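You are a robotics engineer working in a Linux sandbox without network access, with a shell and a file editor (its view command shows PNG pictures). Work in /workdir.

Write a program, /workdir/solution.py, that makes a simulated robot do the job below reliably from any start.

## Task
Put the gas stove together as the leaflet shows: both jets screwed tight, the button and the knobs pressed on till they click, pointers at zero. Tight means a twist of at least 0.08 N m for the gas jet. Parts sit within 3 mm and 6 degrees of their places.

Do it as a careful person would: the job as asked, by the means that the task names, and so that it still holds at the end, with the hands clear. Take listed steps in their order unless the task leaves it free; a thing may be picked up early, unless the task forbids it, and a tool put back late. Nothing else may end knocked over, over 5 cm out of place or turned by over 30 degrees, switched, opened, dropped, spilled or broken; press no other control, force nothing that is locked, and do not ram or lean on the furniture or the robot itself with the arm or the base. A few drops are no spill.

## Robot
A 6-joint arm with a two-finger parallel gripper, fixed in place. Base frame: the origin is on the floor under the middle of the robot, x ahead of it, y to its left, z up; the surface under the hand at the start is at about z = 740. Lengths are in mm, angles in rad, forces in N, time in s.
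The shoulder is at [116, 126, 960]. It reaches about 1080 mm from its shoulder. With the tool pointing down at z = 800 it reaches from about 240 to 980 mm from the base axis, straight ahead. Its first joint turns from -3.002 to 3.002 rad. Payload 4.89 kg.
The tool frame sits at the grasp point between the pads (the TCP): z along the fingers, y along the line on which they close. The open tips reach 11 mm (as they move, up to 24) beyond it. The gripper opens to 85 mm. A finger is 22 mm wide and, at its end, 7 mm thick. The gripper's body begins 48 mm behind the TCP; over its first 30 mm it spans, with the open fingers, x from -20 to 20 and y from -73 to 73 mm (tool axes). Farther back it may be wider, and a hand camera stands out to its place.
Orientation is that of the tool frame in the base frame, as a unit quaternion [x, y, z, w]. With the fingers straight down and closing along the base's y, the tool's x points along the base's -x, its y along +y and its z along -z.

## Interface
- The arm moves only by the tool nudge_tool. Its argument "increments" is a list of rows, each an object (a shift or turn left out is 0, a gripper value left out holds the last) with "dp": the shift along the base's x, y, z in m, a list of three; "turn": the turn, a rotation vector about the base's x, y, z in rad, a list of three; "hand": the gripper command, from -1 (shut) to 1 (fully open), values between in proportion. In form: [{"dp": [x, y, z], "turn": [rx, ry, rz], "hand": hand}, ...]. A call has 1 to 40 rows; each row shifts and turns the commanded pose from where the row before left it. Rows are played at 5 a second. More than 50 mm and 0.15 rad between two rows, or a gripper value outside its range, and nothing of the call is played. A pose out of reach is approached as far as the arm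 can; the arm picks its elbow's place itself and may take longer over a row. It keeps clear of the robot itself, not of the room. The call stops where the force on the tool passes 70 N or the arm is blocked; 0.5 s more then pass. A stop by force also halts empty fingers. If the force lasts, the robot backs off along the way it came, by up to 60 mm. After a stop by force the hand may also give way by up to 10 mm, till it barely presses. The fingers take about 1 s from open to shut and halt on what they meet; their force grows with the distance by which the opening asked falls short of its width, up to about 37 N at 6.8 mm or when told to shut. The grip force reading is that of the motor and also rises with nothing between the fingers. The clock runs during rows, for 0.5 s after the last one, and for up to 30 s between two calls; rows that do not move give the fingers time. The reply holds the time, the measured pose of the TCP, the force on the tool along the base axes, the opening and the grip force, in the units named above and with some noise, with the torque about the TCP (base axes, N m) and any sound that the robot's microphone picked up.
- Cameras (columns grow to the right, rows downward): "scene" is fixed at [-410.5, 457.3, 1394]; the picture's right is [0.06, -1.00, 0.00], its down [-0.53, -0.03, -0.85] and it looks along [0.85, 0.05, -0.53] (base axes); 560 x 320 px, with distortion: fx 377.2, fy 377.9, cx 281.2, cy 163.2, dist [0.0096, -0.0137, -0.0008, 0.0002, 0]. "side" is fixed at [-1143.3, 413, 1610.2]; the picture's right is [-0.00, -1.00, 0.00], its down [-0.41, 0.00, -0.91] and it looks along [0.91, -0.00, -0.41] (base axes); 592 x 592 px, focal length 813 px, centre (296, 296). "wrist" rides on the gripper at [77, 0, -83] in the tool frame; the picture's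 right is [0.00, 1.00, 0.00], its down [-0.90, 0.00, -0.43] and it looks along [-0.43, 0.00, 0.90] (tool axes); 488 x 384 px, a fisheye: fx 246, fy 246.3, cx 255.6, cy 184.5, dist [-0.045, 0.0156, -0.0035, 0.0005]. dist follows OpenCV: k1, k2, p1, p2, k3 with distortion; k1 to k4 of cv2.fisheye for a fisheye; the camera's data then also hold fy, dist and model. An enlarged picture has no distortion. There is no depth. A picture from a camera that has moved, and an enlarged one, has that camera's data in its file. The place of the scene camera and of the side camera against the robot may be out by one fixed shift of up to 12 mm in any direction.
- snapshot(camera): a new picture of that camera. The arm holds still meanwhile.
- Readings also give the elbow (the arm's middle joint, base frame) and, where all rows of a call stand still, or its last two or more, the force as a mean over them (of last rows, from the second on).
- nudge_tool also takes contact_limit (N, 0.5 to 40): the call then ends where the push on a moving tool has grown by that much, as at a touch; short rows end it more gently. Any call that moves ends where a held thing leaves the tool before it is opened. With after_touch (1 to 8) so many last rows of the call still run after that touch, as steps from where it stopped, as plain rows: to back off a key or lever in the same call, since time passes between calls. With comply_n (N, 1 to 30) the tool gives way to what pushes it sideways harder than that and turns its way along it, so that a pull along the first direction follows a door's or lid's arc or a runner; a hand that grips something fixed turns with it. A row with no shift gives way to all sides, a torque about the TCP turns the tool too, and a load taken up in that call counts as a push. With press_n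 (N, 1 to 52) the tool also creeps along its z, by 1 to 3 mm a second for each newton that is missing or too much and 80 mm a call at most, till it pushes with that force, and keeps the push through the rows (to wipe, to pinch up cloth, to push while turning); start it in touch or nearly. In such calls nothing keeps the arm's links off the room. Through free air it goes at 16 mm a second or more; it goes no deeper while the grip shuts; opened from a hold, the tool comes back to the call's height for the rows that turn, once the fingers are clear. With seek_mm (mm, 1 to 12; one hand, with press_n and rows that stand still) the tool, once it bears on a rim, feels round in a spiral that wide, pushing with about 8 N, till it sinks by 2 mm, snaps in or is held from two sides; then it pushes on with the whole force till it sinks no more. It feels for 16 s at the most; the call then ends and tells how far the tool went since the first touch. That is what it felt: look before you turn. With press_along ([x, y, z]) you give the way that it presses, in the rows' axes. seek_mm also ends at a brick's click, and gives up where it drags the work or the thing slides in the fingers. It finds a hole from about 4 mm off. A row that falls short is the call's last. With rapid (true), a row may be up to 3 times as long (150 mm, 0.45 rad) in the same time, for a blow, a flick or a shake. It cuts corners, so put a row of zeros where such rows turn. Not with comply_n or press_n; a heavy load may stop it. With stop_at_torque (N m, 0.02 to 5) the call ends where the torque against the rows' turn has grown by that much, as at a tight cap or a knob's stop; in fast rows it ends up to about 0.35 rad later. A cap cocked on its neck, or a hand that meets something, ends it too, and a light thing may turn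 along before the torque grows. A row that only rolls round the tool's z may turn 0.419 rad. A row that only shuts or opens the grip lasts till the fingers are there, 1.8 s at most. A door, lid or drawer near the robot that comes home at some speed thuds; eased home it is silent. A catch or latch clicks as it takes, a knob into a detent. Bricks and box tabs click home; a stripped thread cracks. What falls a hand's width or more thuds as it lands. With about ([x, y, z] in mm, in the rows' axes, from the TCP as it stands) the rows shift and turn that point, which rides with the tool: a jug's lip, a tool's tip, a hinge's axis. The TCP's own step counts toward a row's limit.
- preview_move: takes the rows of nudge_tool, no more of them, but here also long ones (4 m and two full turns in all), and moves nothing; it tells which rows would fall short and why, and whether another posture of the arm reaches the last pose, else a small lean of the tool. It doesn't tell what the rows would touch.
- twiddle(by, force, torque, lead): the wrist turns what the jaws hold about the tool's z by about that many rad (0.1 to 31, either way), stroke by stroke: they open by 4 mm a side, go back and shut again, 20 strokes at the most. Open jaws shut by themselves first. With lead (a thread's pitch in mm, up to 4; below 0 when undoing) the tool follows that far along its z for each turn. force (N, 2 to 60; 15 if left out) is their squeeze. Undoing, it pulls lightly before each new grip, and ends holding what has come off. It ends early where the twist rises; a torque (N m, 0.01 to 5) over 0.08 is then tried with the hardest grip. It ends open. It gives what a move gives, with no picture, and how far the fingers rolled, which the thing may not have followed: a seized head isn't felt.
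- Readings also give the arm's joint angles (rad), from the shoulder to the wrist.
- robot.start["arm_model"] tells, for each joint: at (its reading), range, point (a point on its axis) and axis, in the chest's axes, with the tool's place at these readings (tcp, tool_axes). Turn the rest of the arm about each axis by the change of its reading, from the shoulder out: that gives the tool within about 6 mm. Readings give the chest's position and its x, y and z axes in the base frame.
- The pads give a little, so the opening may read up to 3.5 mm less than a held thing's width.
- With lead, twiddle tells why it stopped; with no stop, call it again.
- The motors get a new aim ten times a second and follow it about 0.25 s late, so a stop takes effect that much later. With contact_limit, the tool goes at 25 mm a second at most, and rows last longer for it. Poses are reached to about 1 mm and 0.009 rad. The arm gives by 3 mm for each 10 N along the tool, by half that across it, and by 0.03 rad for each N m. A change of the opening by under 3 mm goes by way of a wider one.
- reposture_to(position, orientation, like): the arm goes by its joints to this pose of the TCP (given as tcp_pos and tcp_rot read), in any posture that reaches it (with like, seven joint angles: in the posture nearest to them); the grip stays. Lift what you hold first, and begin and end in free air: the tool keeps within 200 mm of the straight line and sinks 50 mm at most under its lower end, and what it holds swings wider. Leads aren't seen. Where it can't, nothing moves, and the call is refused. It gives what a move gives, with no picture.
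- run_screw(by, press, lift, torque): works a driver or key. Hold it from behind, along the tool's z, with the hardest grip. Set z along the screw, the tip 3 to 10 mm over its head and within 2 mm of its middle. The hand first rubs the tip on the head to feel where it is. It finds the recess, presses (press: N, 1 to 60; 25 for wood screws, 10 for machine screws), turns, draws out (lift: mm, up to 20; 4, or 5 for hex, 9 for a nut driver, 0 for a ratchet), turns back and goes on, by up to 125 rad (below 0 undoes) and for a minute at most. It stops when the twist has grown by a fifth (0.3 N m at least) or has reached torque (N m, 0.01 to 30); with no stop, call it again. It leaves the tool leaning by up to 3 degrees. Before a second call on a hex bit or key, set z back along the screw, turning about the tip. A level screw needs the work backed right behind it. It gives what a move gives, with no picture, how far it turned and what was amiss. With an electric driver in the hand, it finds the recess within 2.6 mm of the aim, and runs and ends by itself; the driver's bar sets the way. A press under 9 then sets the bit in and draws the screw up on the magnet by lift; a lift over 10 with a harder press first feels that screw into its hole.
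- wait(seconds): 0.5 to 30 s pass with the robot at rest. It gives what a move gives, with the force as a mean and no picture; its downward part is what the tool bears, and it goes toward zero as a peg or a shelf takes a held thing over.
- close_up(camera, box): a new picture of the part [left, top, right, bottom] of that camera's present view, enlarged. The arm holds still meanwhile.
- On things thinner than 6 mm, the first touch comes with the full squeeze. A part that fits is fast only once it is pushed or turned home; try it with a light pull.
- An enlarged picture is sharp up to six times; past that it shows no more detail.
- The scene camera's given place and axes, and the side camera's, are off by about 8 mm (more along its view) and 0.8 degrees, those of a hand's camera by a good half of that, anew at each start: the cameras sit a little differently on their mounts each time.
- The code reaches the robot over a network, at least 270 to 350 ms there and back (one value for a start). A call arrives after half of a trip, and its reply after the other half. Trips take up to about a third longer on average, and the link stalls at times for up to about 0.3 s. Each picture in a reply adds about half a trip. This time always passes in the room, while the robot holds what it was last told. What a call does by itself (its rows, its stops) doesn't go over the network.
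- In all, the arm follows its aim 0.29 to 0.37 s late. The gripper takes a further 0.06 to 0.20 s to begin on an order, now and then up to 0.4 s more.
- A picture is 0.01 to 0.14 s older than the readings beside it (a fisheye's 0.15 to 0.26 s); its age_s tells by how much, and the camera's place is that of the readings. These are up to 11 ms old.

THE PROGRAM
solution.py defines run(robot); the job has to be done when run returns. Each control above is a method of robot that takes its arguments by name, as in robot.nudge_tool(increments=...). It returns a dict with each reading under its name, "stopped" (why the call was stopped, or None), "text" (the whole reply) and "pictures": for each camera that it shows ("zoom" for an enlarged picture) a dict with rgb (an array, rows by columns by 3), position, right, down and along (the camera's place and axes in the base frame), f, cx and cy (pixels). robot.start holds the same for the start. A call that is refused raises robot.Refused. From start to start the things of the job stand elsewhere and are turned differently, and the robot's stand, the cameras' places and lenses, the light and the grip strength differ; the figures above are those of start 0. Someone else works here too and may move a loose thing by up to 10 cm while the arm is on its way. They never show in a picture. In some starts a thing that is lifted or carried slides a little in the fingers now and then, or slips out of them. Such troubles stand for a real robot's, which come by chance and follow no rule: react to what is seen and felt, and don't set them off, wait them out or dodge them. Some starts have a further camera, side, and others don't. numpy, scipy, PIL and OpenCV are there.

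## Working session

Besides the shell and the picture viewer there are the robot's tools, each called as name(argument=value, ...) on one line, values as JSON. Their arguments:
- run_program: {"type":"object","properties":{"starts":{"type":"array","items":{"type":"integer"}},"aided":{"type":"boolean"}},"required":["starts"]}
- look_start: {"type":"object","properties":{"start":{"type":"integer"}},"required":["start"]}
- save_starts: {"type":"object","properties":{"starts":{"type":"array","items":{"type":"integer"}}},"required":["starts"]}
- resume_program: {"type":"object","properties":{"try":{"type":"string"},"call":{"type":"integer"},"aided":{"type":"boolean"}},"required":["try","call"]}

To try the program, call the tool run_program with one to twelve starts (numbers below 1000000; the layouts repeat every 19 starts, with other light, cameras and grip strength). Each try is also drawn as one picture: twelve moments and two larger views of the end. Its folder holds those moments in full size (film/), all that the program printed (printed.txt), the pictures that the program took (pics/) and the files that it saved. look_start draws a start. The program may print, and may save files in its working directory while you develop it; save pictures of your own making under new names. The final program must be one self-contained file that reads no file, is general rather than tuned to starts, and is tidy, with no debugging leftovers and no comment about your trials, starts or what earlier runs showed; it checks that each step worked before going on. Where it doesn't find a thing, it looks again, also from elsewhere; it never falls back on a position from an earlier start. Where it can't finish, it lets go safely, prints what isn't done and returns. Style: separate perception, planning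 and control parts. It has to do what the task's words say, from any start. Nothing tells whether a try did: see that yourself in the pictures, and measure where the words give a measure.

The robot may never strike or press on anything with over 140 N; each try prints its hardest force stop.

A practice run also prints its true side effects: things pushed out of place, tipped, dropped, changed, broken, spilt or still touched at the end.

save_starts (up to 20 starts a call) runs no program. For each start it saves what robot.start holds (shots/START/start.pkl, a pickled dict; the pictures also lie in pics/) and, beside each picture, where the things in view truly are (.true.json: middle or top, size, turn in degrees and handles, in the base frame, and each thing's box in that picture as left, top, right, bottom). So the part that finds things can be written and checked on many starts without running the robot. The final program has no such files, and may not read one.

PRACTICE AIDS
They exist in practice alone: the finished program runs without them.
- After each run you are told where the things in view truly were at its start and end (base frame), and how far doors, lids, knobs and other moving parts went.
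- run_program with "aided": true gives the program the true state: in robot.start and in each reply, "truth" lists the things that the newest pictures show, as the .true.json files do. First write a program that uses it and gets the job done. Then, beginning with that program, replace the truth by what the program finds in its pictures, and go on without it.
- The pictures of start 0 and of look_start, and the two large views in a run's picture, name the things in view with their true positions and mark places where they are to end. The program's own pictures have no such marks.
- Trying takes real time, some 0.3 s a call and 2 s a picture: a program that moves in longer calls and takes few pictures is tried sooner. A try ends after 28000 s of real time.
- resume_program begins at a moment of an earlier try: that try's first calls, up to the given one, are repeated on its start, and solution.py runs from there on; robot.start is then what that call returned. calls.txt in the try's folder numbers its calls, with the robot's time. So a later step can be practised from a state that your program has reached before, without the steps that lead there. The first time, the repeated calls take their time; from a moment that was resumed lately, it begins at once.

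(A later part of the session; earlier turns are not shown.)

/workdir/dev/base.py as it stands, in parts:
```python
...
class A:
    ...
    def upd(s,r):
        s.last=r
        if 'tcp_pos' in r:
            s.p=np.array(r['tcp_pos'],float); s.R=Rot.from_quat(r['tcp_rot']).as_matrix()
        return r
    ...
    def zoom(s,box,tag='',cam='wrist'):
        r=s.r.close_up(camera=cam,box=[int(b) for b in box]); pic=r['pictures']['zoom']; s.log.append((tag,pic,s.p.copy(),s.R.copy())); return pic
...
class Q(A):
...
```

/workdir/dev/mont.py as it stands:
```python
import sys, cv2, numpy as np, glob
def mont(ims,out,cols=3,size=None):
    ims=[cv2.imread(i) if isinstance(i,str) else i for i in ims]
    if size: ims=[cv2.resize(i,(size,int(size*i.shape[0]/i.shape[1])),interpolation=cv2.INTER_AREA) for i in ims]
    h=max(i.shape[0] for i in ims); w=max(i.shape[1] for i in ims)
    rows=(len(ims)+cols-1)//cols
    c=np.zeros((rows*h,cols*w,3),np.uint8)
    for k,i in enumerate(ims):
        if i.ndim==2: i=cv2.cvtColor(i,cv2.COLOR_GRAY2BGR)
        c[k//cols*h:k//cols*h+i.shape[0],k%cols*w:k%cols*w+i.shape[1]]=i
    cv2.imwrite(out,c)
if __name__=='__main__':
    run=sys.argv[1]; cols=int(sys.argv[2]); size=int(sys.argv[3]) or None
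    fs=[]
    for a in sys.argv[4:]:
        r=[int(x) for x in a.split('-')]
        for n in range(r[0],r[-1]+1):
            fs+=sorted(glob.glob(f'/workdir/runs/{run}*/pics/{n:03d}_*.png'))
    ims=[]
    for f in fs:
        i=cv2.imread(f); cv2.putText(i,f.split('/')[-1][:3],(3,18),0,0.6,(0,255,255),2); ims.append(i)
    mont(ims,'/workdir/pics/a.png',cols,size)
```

View /workdir/start0/pics/000_scene.png

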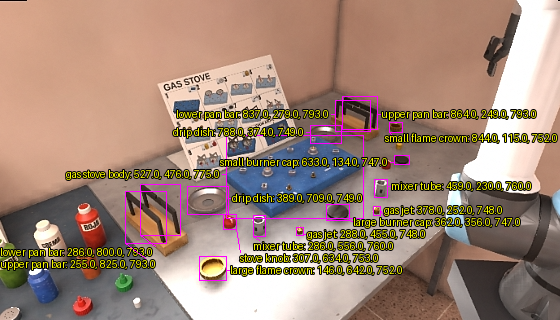

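View /workdir/start0/pics/000_wrist.png

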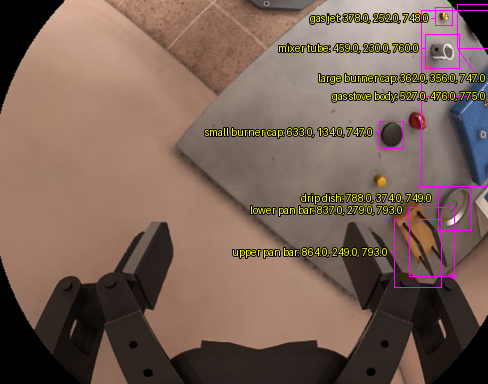

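```bash
cd /workdir; ls runs/004_start0/pics | grep png | tr '\n' ' '; echo; ls runs/006_start0/pics | grep png | tr '\n' ' '; python3 -c "
import pickle
for r in ('004','006'):
    log=pickle.load(open(f'runs/{r}_start0/log.pkl','rb'))
    print([(i,l[0],round(l[1]['f'])) for i,l in enumerate(log)])
print(log[0][1].keys())
"; cat shots/3/pics/000_scene.true.json | head -50
```

```text
000_scene.png 000_side.png 000_wrist.png 006_zoom.png 011_zoom.png 016_zoom.png 021_zoom.png 026_zoom.png 031_zoom.png 036_zoom.png 041_zoom.png 046_zoom.png 051_zoom.png 056_zoom.png 061_zoom.png 065_zoom.png 069_zoom.png 072_zoom.png 076_zoom.png 080_zoom.png 083_zoom.png 087_zoom.png 090_zoom.png 097_zoom.png 100_zoom.png 106_zoom.png 110_zoom.png 116_zoom.png 119_zoom.png 125_zoom.png 129_zoom.png 135_zoom.png 138_zoom.png 144_zoom.png 147_zoom.png 153_zoom.png 157_zoom.png 
000_scene.png 000_side.png 000_wrist.png 005_wrist.png 006_zoom.png 009_wrist.png 011_zoom.png 014_wrist.png 015_zoom.png 019_zoom.png 023_zoom.png 087_zoom.png 092_zoom.png 096_zoom.png 098_zoom.png 120_zoom.png 125_zoom.png 128_zoom.png 130_zoom.png 150_zoom.png 155_zoom.png 158_zoom.png 160_zoom.png 180_zoom.png 184_zoom.png 188_zoom.png 190_zoom.png 207_zoom.png 212_zoom.png 215_zoom.png 217_zoom.png 232_zoom.png 236_zoom.png 239_zoom.png [(0, 'cal', 615), (1, 'cal', 624), (2, 'cal', 620), (3, 'cal', 620), (4, 'cal', 401), (5, 'cal', 400), (6, 'cal', 400), (7, 'cal', 403), (8, 'cal', 614), (9, 'cal', 622), (10, 'cal', 618), (11, 'cal', 620), (12, 'feat', 1126), (13, 'feat', 1470), (14, 'feat', 1118), (15, 'feat', 1470), (16, 'feat', 1164), (17, 'feat', 1470), (18, 'feat', 1126), (19, 'feat', 1470), (20, 'jet', 1168), (21, 'jet', 1470), (22, 'tube', 993), (23, 'tube', 1470), (24, 'knob', 1160), (25, 'knob', 1470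), (26, 'crown', 860), (27, 'crown', 1379), (28, 'cap', 891), (29, 'cap', 1297), (30, 'dish', 528), (31, 'dish', 811), (32, 'button', 778), (33, 'button', 1214)]
[(0, 'env', 246), (1, 'env', 281), (2, 'env', 246), (3, 'env', 281), (4, 'env', 246), (5, 'env', 281), (6, 'leaf', 523), (7, 'leaf', 523), (8, 'crown', 409), (9, 'crown', 409), (10, 'crown', 2269), (11, 'crown', 2269), (12, 'cap', 409), (13, 'cap', 409), (14, 'cap', 2269), (15, 'cap', 2269), (16, 'knob', 409), (17, 'knob', 409), (18, 'knob', 2269), (19, 'knob', 2269), (20, 'jet', 409), (21, 'jet', 409), (22, 'jet', 2269), (23, 'jet', 2269), (24, 'tube', 409), (25, 'tube', 409), (26, 'tube', 2269), (27, 'tube', 2269), (28, 'bar', 409), (29, 'bar', 409), (30, 'bar', 1191)]
dict_keys(['position', 'right', 'down', 'along', 'f', 'cx', 'cy', 'fy', 'dist', 'model', 'age_s', 'rgb'])
{"time_s": 0.0, "things": [{"name": "gas stove body", "centre": [488.0, 604.0, 775.0], "size": [360.0, 227.0, 70.0], "yaw": -46.0, "tilt": 0, "foot_top_z": [740.0, 810.0], "box": [210, 135, 305, 221]}, {"name": "drip dish", "centre": [383.0, 857.0, 749.0], "size": [110.0, 110.0, 19.0], "yaw": -43.0, "tilt": 0, "foot_top_z": [740.0, 759.0], "box": [180, 202, 213, 228]}, {"name": "mixer tube", "centre": [233.0, 624.0, 760.0], "size": [30.0, 29.0, 40.0], "yaw": -48.0, "tilt": 0, "foot_top_z": [740.0, 780.0], "box": [272, 222, 281, 236]}, {"name": "large flame crown", "centre": [377.0, 432.0, 752.0], "size": [58.0, 58.0, 24.0], "yaw": 49.0, "tilt": 0, "foot_top_z": [740.0, 764.0], "box": [305, 178, 320, 192]}, {"name": "large burner cap", "centre": [82.0, 697.0, 747.0], "size": [58.0, 57.0, 14.0], "yaw": -165.0, "tilt": 0, "foot_top_z": [740.0, 754.0], "box": [262, 268, 280, 287]}, {"name": "lower pan bar", "centre": [306.0, 906.0, 793.0], "size":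 [153.0, 6.0, 95.0], "yaw": 43.0, "tilt": 0, "foot_top_z": [746.0, 841.0], "box": [162, 212, 206, 245]}, {"name": "upper pan bar", "centre": [279.0, 936.0, 793.0], "size": [153.0, 6.0, 95.0], "yaw": 43.0, "tilt": 0, "foot_top_z": [746.0, 841.0], "box": [154, 221, 199, 254]}, {"name": "drip dish", "centre": [735.0, 472.0, 749.0], "size": [110.0, 110.0, 19.0], "yaw": -54.0, "tilt": 0, "foot_top_z": [740.0, 759.0], "box": [257, 120, 283, 139]}, {"name": "mixer tube", "centre": [455.0, 319.0, 760.0], "size": [30.0, 29.0, 40.0], "yaw": 103.0, "tilt": 0, "foot_top_z": [740.0, 780.0], "box": [327, 156, 336, 169]}, {"name": "small flame crown", "centre": [581.0, 376.0, 752.0], "size": [44.0, 44.0, 24.0], "yaw": -152.0, "tilt": 0, "foot_top_z": [740.0, 764.0], "box": [299, 141, 310, 151]}, {"name": "small burner cap", "centre": [523.0, 176.0, 747.0], "size": [44.0, 43.0, 14.0], "yaw": 165.0, "tilt": 0, "foot_top_z": [740.0, 754.0], "box": [349, 141, 361, 149]}, {"name": "lower pan bar", "centre": [775.0, 302.0, 793.0], "size": [153.0, 6.0, 95.0], "yaw": 63.0, "tilt": 0, "foot_top_z": [746.0, 841.0], "box": [286, 97, 322, 114]}, {"name": "upper pan bar", "centre": [811.0, 284.0, 793.0], "size": [153.0, 6.0, 95.0], "yaw": 63.0, "tilt": 0, "foot_top_z": [746.0, 841.0], "box": [287, 92, 323, 106]}, {"name": "gas jet", "centre": [149.0, 652.0, 748.0], "size": [18.0, 18.0, 16.0], "yaw": 106.0, "tilt": 0, "foot_top_z": [740.0, 756.0], "box": [275, 252, 280, 258]}, {"name": "stove knob", "centre": [285.0, 709.0, 753.0], "size": [32.0, 31.0, 26.0], "yaw": -72.0, "tilt": 0, "foot_top_z": [740.0, 766.0], "box": [242, 220, 252, 232]}, {"name": "gas jet", "centre": [481.0, 277.0, 748.0], "size": [18.0, 18.0, 16.0], "yaw": 169.0, "tilt": 0, "foot_top_z": [740.0, 756.0]}]}
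```

```bash
cd /workdir; python3 dev/mont.py 004 5 380 65-160; cp pics/a.png pics/b.png; python3 dev/mont.py 006 4 0 5-23
```

```text
(no output)
```

View /workdir/pics/b.png

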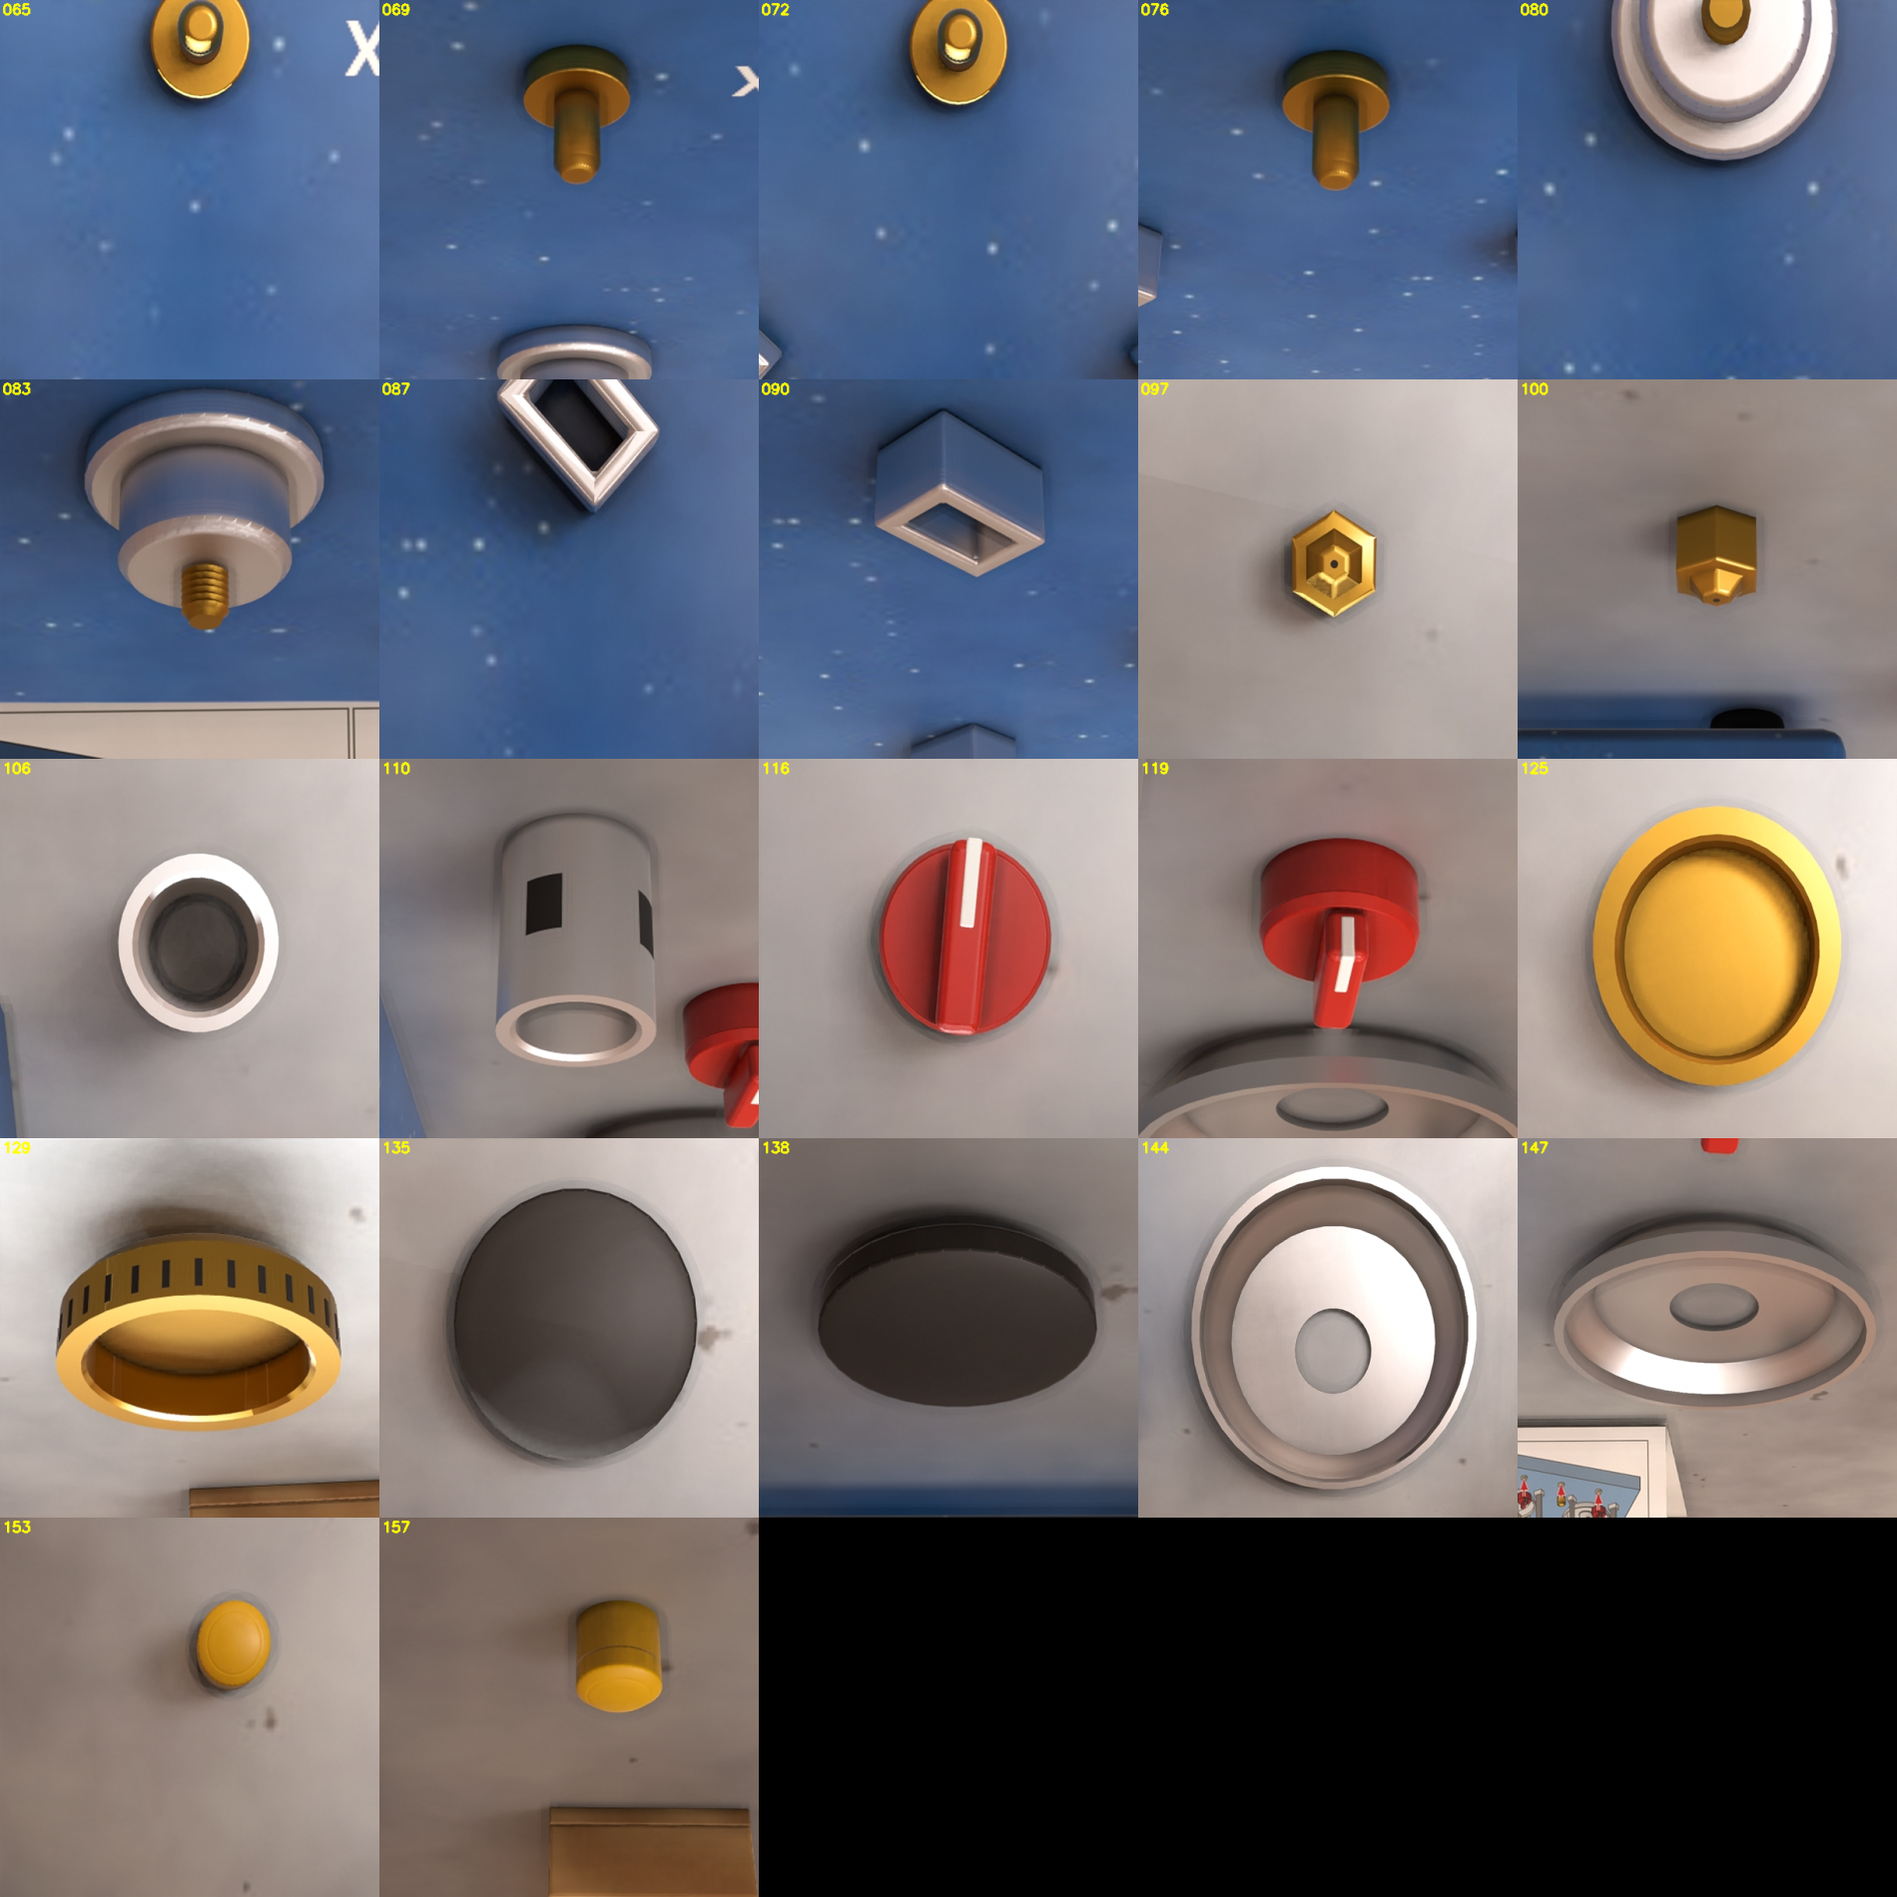

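View /workdir/pics/a.png

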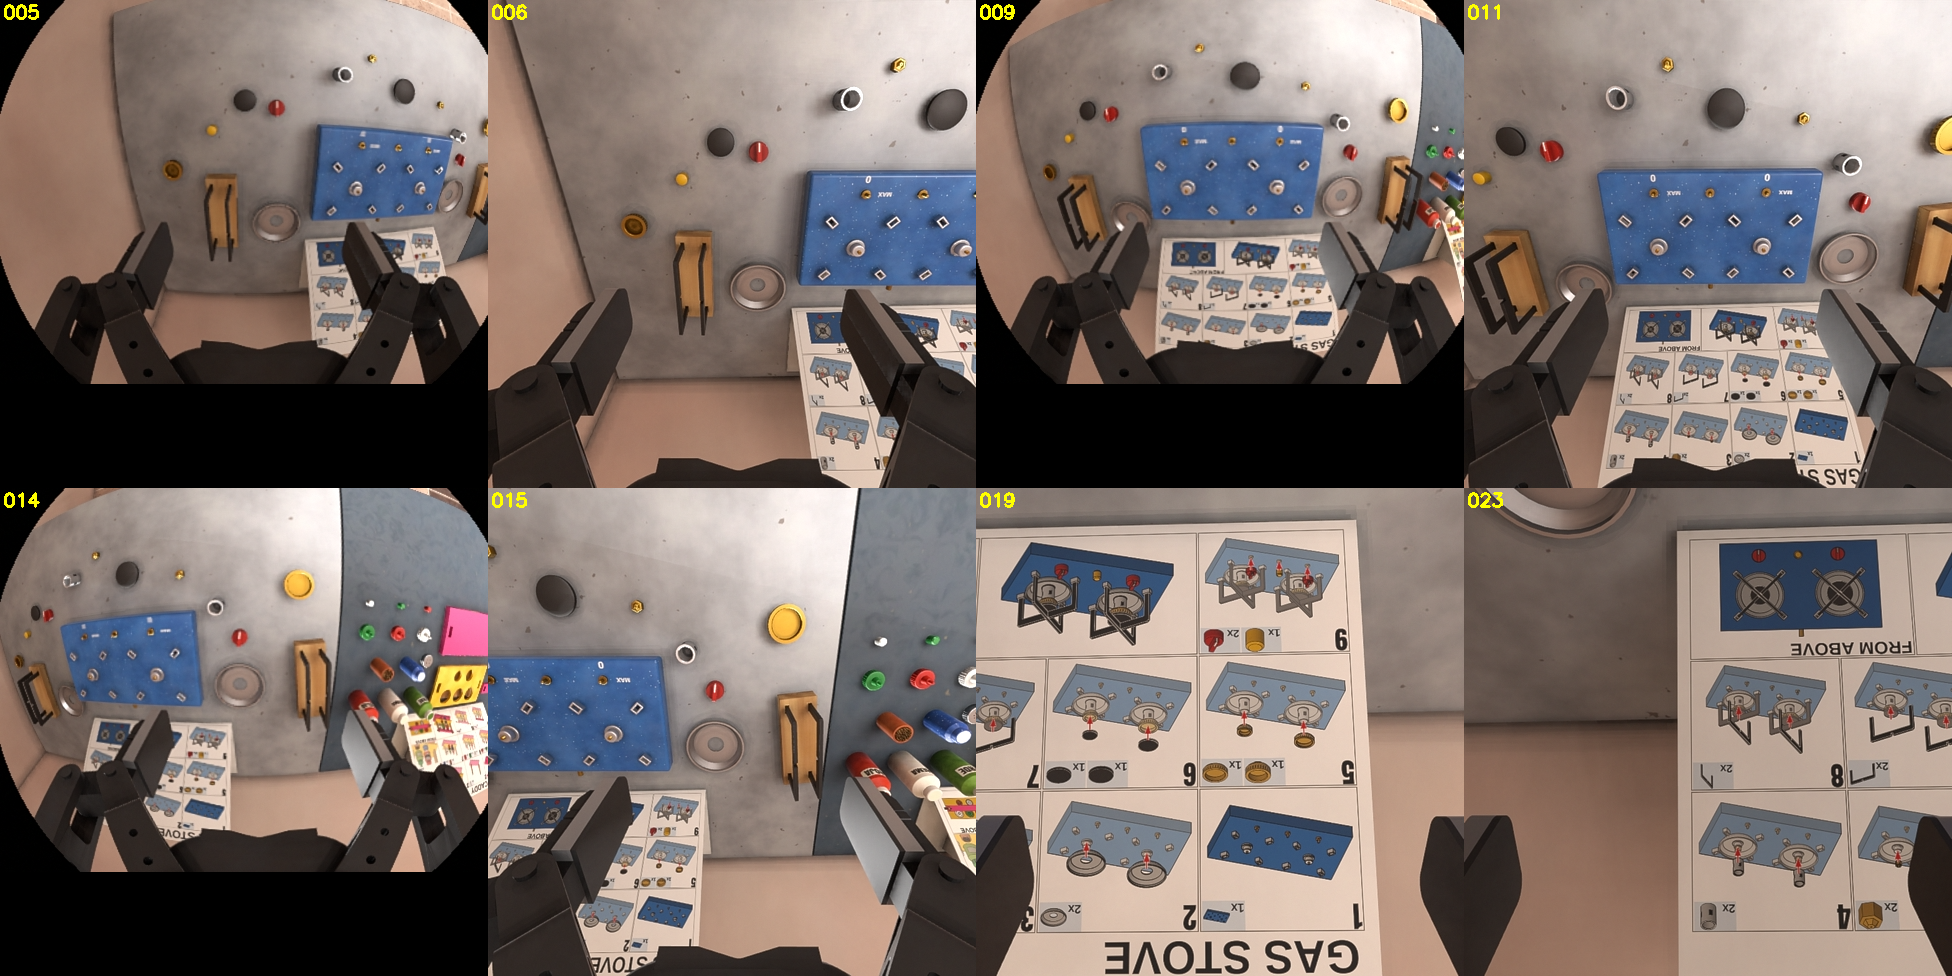

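```bash
cd /workdir; python3 -c "
import sys; sys.path.insert(0,'dev')
from mont import mont
import cv2,pickle
ims=[]
for s in range(19):
    d=pickle.load(open(f'shots/{s}/start.pkl','rb'))
    i=d['pictures']['scene']['rgb'][...,::-1].copy(); cv2.putText(i,str(s),(3,18),0,0.6,(0,255,255),2); ims.append(i)
    print(s,d['tcp_pos'],d['tcp_rot'],list(d['pictures']),d['joint angles'])
mont(ims,'pics/a.png',4,490)
print(d.keys()); print(d['arm_model']); print({k:v for k,v in d['pictures']['scene'].items() if k!='rgb'}); print({k:v for k,v in d['pictures']['wrist'].items() if k!='rgb'})
"
```

```text
0 [623.5, -103.5, 1044.7] [0.0, 1.0, 0.0, 0.0] ['scene', 'wrist', 'side'] [-0.417, 0.18, 0.0, 1.627, 1.806, 1.571, -0.417]
1 [236.8, -496.3, 1026.2] [0.0, 1.0, 0.0, 0.0] ['scene', 'wrist', 'side'] [-1.485, 0.082, 0.0, 1.787, 1.869, 1.571, -1.485]
2 [449.9, -100.4, 1002.1] [0.0, 1.0, 0.0, 0.0] ['scene', 'wrist', 'side'] [-0.592, -0.213, 0.0, 2.124, 1.913, 1.571, -0.592]
3 [541.9, 143.4, 1063.5] [0.0, 1.0, 0.001, 0.0] ['scene', 'wrist', 'side'] [0.017, 0.002, 0.0, 1.773, 1.775, 1.569, 0.017]
4 [521.6, -222.9, 1048.5] [-0.001, 1.0, -0.001, 0.0] ['scene', 'wrist', 'side'] [-0.716, 0.033, 0.0, 1.78, 1.815, 1.571, -0.716]
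5 [519.9, 248.5, 1001.8] [0.0, 1.0, 0.0, 0.0] ['scene', 'wrist', 'side'] [0.236, 0.093, 0.0, 1.843, 1.934, 1.571, 0.236]
6 [466.8, -132.9, 1000.5] [-0.001, 1.0, 0.0, 0.0] ['scene', 'wrist', 'side'] [-0.635, -0.143, 0.0, 2.075, 1.932, 1.571, -0.635]
7 [74.8, 511.5, 1005.5] [0.0, 1.0, 0.0, 0.0] ['scene', 'wrist', 'side'] [1.278, 0.063, 0.0, 1.864, 1.927, 1.571, 1.278]
8 [559.7, -30.4, 1047.2] [0.0, 1.0, 0.0, 0.0] ['scene', 'wrist', 'side'] [-0.332, 0.005, 0.0, 1.813, 1.819, 1.571, -0.332]
9 [539.8, 150.8, 1018.4] [-0.001, 1.0, 0.002, 0.0] ['scene', 'wrist', 'side'] [0.033, 0.03, 0.0, 1.864, 1.894, 1.567, 0.033]
10 [559.9, -25.5, 1052.2] [0.0, 1.0, 0.0, 0.0] ['scene', 'wrist', 'side'] [-0.321, 0.002, 0.0, 1.803, 1.805, 1.571, -0.321]
11 [392.4, 234.4, 1097.8] [0.0, 1.0, 0.0, 0.0] ['scene', 'wrist', 'side'] [0.278, -0.253, 0.0, 1.904, 1.651, 1.571, 0.278]
12 [235.1, 467.8, 1078.5] [0.0, 1.0, 0.0, 0.0] ['scene', 'wrist', 'side'] [0.941, -0.012, 0.0, 1.749, 1.735, 1.571, 0.941]
13 [570.7, 248.2, 1065.1] [0.0, 1.0, 0.0, 0.0] ['scene', 'wrist', 'side'] [0.215, 0.157, 0.0, 1.599, 1.756, 1.571, 0.215]
14 [613.0, -123.1, 1053.1] [0.0, 1.0, 0.0, 0.0] ['scene', 'wrist', 'side'] [-0.459, 0.161, 0.0, 1.628, 1.787, 1.571, -0.459]
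15 [453.5, -273.3, 1035.1] [0.0, 1.0, 0.0, 0.0] ['scene', 'wrist', 'side'] [-0.89, -0.04, 0.0, 1.888, 1.848, 1.571, -0.89]
16 [537.5, 157.9, 1106.0] [0.0, 1.0, 0.0, 0.0] ['scene', 'wrist', 'side'] [0.049, -0.012, 0.0, 1.677, 1.665, 1.571, 0.049]
17 [524.6, 197.0, 1035.2] [0.0, 1.0, 0.0, 0.0] ['scene', 'wrist', 'side'] [0.133, 0.023, 0.0, 1.826, 1.848, 1.571, 0.133]
18 [310.1, -456.1, 1069.1] [0.0, 1.0, 0.0, 0.0] ['scene', 'wrist', 'side'] [-1.33, 0.042, 0.0, 1.717, 1.759, 1.571, -1.33]
dict_keys(['stopped', 'text', 'time', 'tcp_pos', 'tcp_rot', 'wrist_force', 'wrist_torque', 'width', 'finger_force', 'joint angles', 'elbow', 'chest position', 'chest axes', 'pictures', 'arm_model'])
{'at': [-1.33029, 0.04154, 0.0, 1.71775, 1.75929, 1.57097, -1.33064], 'range': [[-2.96706, 2.96706], [-1.65806, 1.95477], [0.0, 0.0], [0.03491, 2.86234], [-1.15192, 4.76475], [-2.96706, 2.96706], [-3.05433, 3.05433]], 'point': [[60.0, 0.0, 0.0], [194.0, 32.9, 0.0], [194.0, 32.9, 0.0], [71.0, -15.5, 424.6], [162.7, -389.4, 351.2], [286.1, -359.2, 351.2], [309.9, -456.3, 251.2]], 'axis': [[0.0, 0.0, 1.0], [0.9712, 0.2382, 0.0], [0.0, 0.0, 0.0], [0.9712, 0.2382, 0.0], [-0.9712, -0.2382, 0.0], [-0.2382, 0.9712, 0.0], [-0.0002, 0.0, -1.0]], 'slides': [False, False, False, False, False, False, False], 'tcp': [309.9, -456.3, 109.1], 'tool_axes': [[-1.0, -0.0004, 0.0002], [-0.0004, 1.0, 0.0], [-0.0002, 0.0, -1.0]]}
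{'position': array([  23.6, 1079.2, 1552.6]), 'right': array([-0.8571, -0.5152,  0.    ]), 'down': array([-0.2746,  0.4568, -0.8461]), 'along': array([ 0.4359, -0.7252, -0.533 ]), 'f': 429.4, 'cx': 281.2, 'cy': 163.2, 'fy': 430.3, 'dist': array([ 0.0096, -0.0137, -0.0008,  0.0002,  0.    ]), 'model': 'radial', 'age_s': 0.051}
{'position': array([ 233. , -457. , 1150.8]), 'right': array([-4.e-04,  1.e+00,  1.e-04]), 'down': array([9.026e-01, 3.000e-04, 4.306e-01]), 'along': array([ 4.306e-01,  2.000e-04, -9.026e-01]), 'f': 246.0, 'cx': 255.6, 'cy': 184.5, 'fy': 246.3, 'dist': array([-0.045 ,  0.0156, -0.0035,  0.0005]), 'model': 'fisheye', 'age_s': 0.187}
```

View /workdir/pics/a.png

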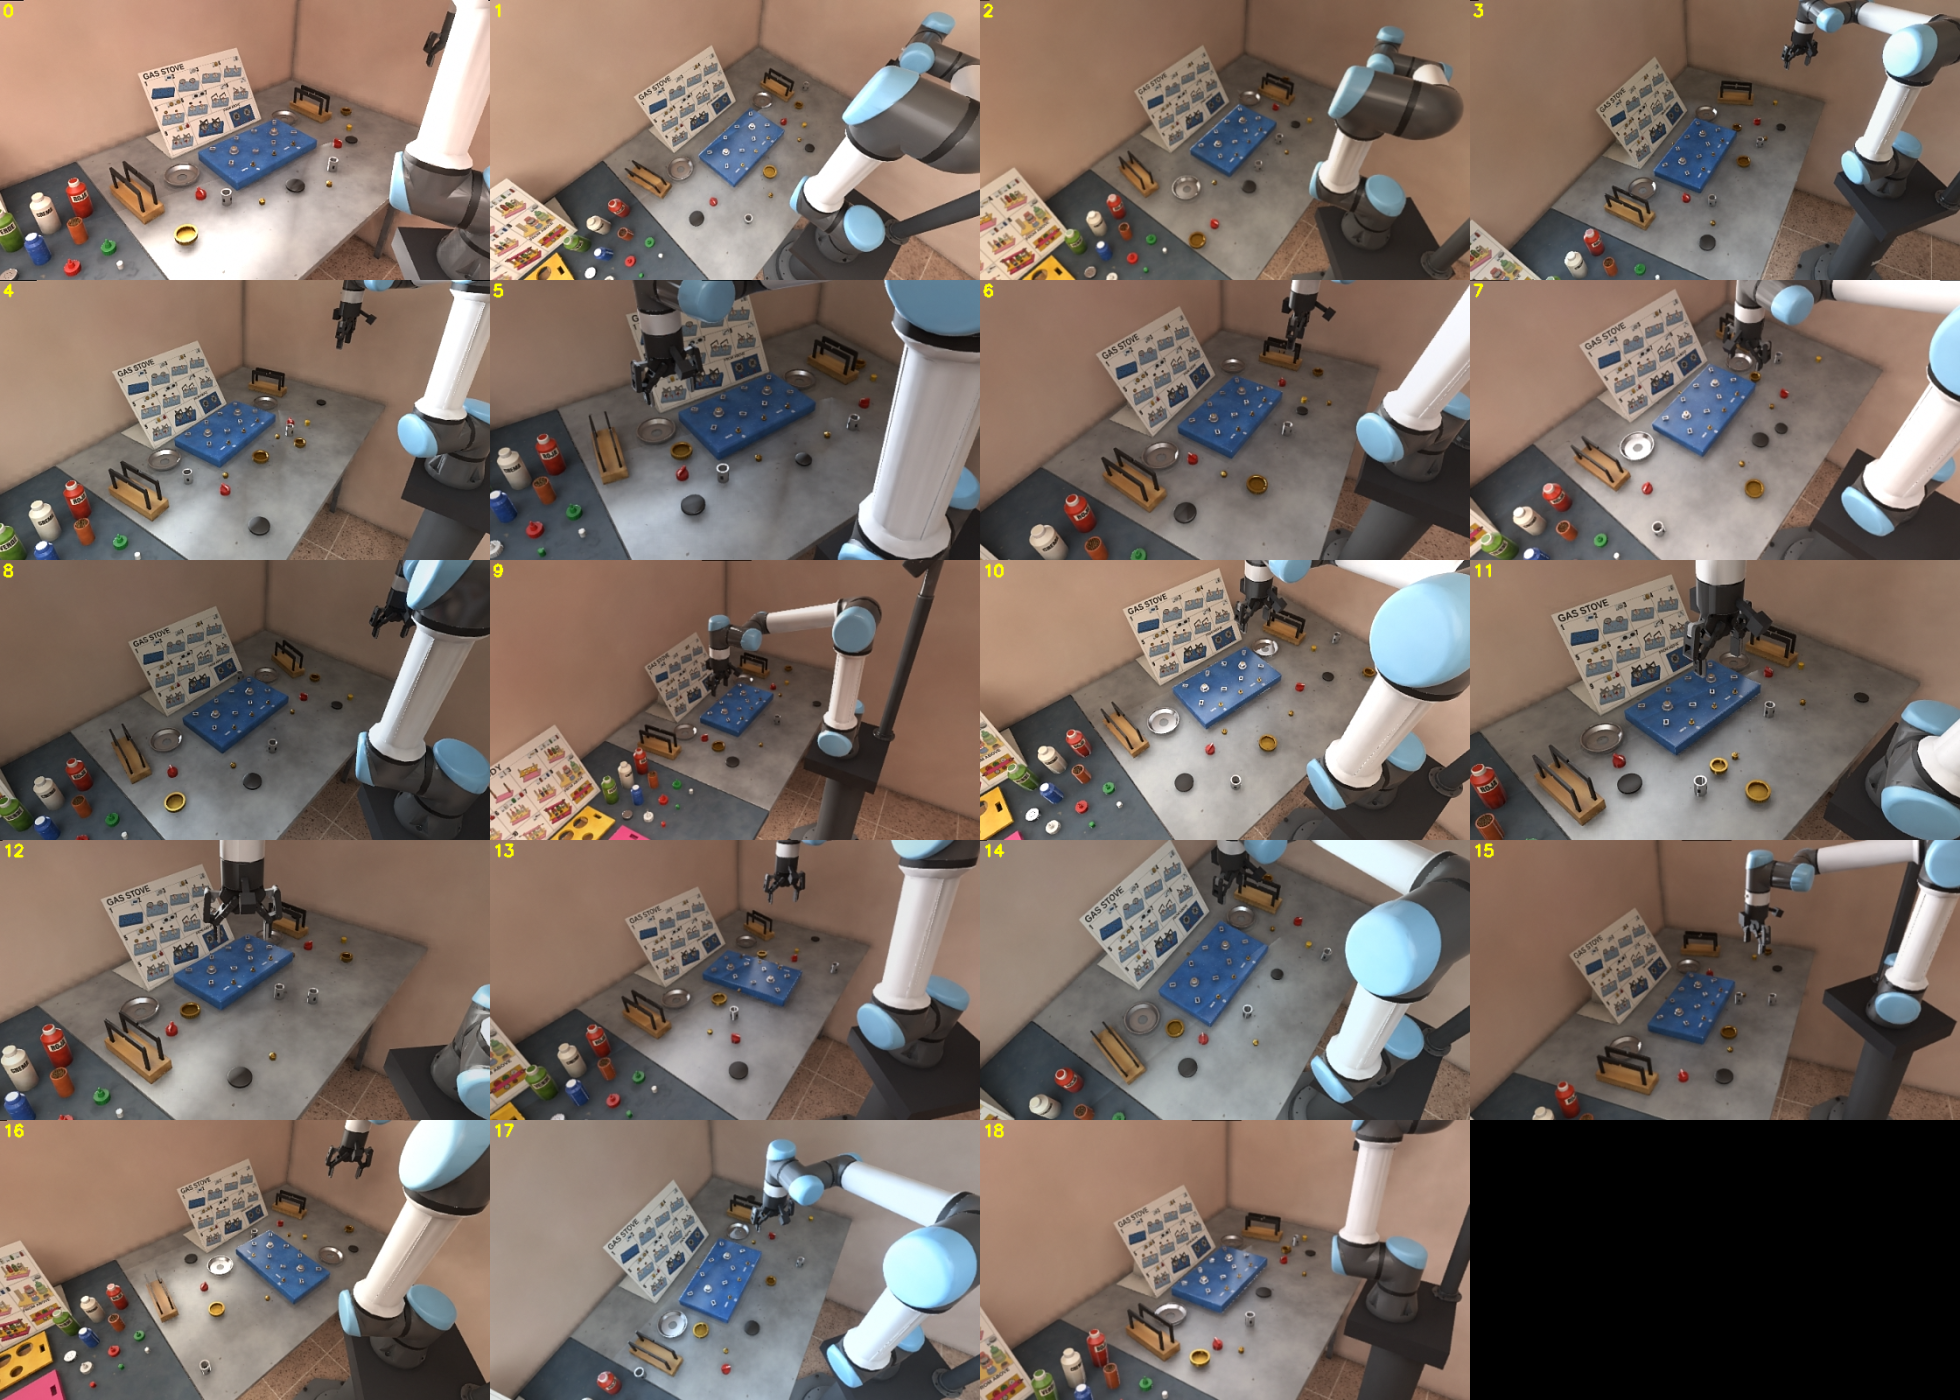

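```bash
cd /workdir; cat > dev/e7.py <<'EOF'
def run(robot):
    t0=time.time()
    a=Q(robot); cmd=a.p.copy(); Rc=a.R.copy()
    def mv(rows,tag,**k):
        nonlocal cmd,Rc
        for r in rows:
            cmd=cmd+np.array(r.get('dp',[0,0,0]))*1000; Rc=Rot.from_rotvec(r.get('turn',[0,0,0])).as_matrix()@Rc
        r=a.upd(robot.nudge_tool(increments=rows,**k))
        print(tag,(a.p-cmd).round(1),Rot.from_matrix(a.R@Rc.T).as_rotvec().round(3),r['time'])
    D=lambda x,y,z: dict(dp=[x/1000,y/1000,z/1000])
    mv([D(-20,20,10)]*4,'fast'); mv([{}],'still'); mv([{}],'still')
    mv([D(40,-20,-10)]*2+[{}],'fast+still'); mv([{}],'still')
    mv([D(-40,0,0)]*2+[D(-10,0,0),D(-3,0,0)],'eased'); mv([{}],'still')
    for i in range(6): mv([D(0.3,0,0)],'x.3')
    for i in range(3): mv([D(0,0,3),D(0,0,-3)],'updown')
    for i in range(5): mv([D(0,0,-3)],'z3')
    for i in range(4): mv([D(0,0,-1.5)]*4,'z1.5x4',contact_limit=3)
    for i in range(3): mv([D(0,0,-5)]*2,'z5x2',contact_limit=3)
    for i in range(3): mv([D(0,0,0.5)]*6,'z.5x6')
    for i in range(3): mv([D(0,0,20)],'z20')
    for i in range(3): mv([dict(turn=[0,0,0.4])]*2,'roll')
    for cam in ('side','scene'):
        if cam in robot.start['pictures']:
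            p=robot.start['pictures'][cam]; v=np.array([p['right'],p['down'],p['along']])@(a.p+[0,0,110]-p['position'])
            u=np.array([p['cx'],p['cy']])+p['f']*v[:2]/v[2]; h=p['f']*200/v[2]
            try: a.zoom([u[0]-h,u[1]-h,u[0]+h,u[1]+h],'',cam)
            except Exception as e: print(e)
    print('wall',t0,time.time())
EOF
cat dev/base.py dev/e7.py > solution.py; cat runs/008_start0/calls.txt | head -12; ls runs/008_start0; cat runs/008_start0/pics/$(ls runs/008_start0/pics | grep zoom.json | head -1)
```

```text
1 2.1 s nudge_tool
2 4.4 s nudge_tool
3 8.9 s nudge_tool
4 10.6 s nudge_tool
5 12.0 s nudge_tool
6 13.2 s nudge_tool
7 14.5 s nudge_tool
8 15.6 s nudge_tool
9 17.8 s nudge_tool
10 19.1 s nudge_tool
11 20.4 s nudge_tool
12 22.0 s nudge_tool
calls.txt
film
film.png
pics
printed.txt
solution.py
{"position": [-1143.3, 413.0, 1610.2], "right": [-0.0008, -1.0, 0.0], "down": [-0.4131, 0.0003, -0.9107], "along": [0.9107, -0.0007, -0.4131], "f": 8915.7, "cx": 997.6, "cy": 120.6, "age_s": 0.061}
```

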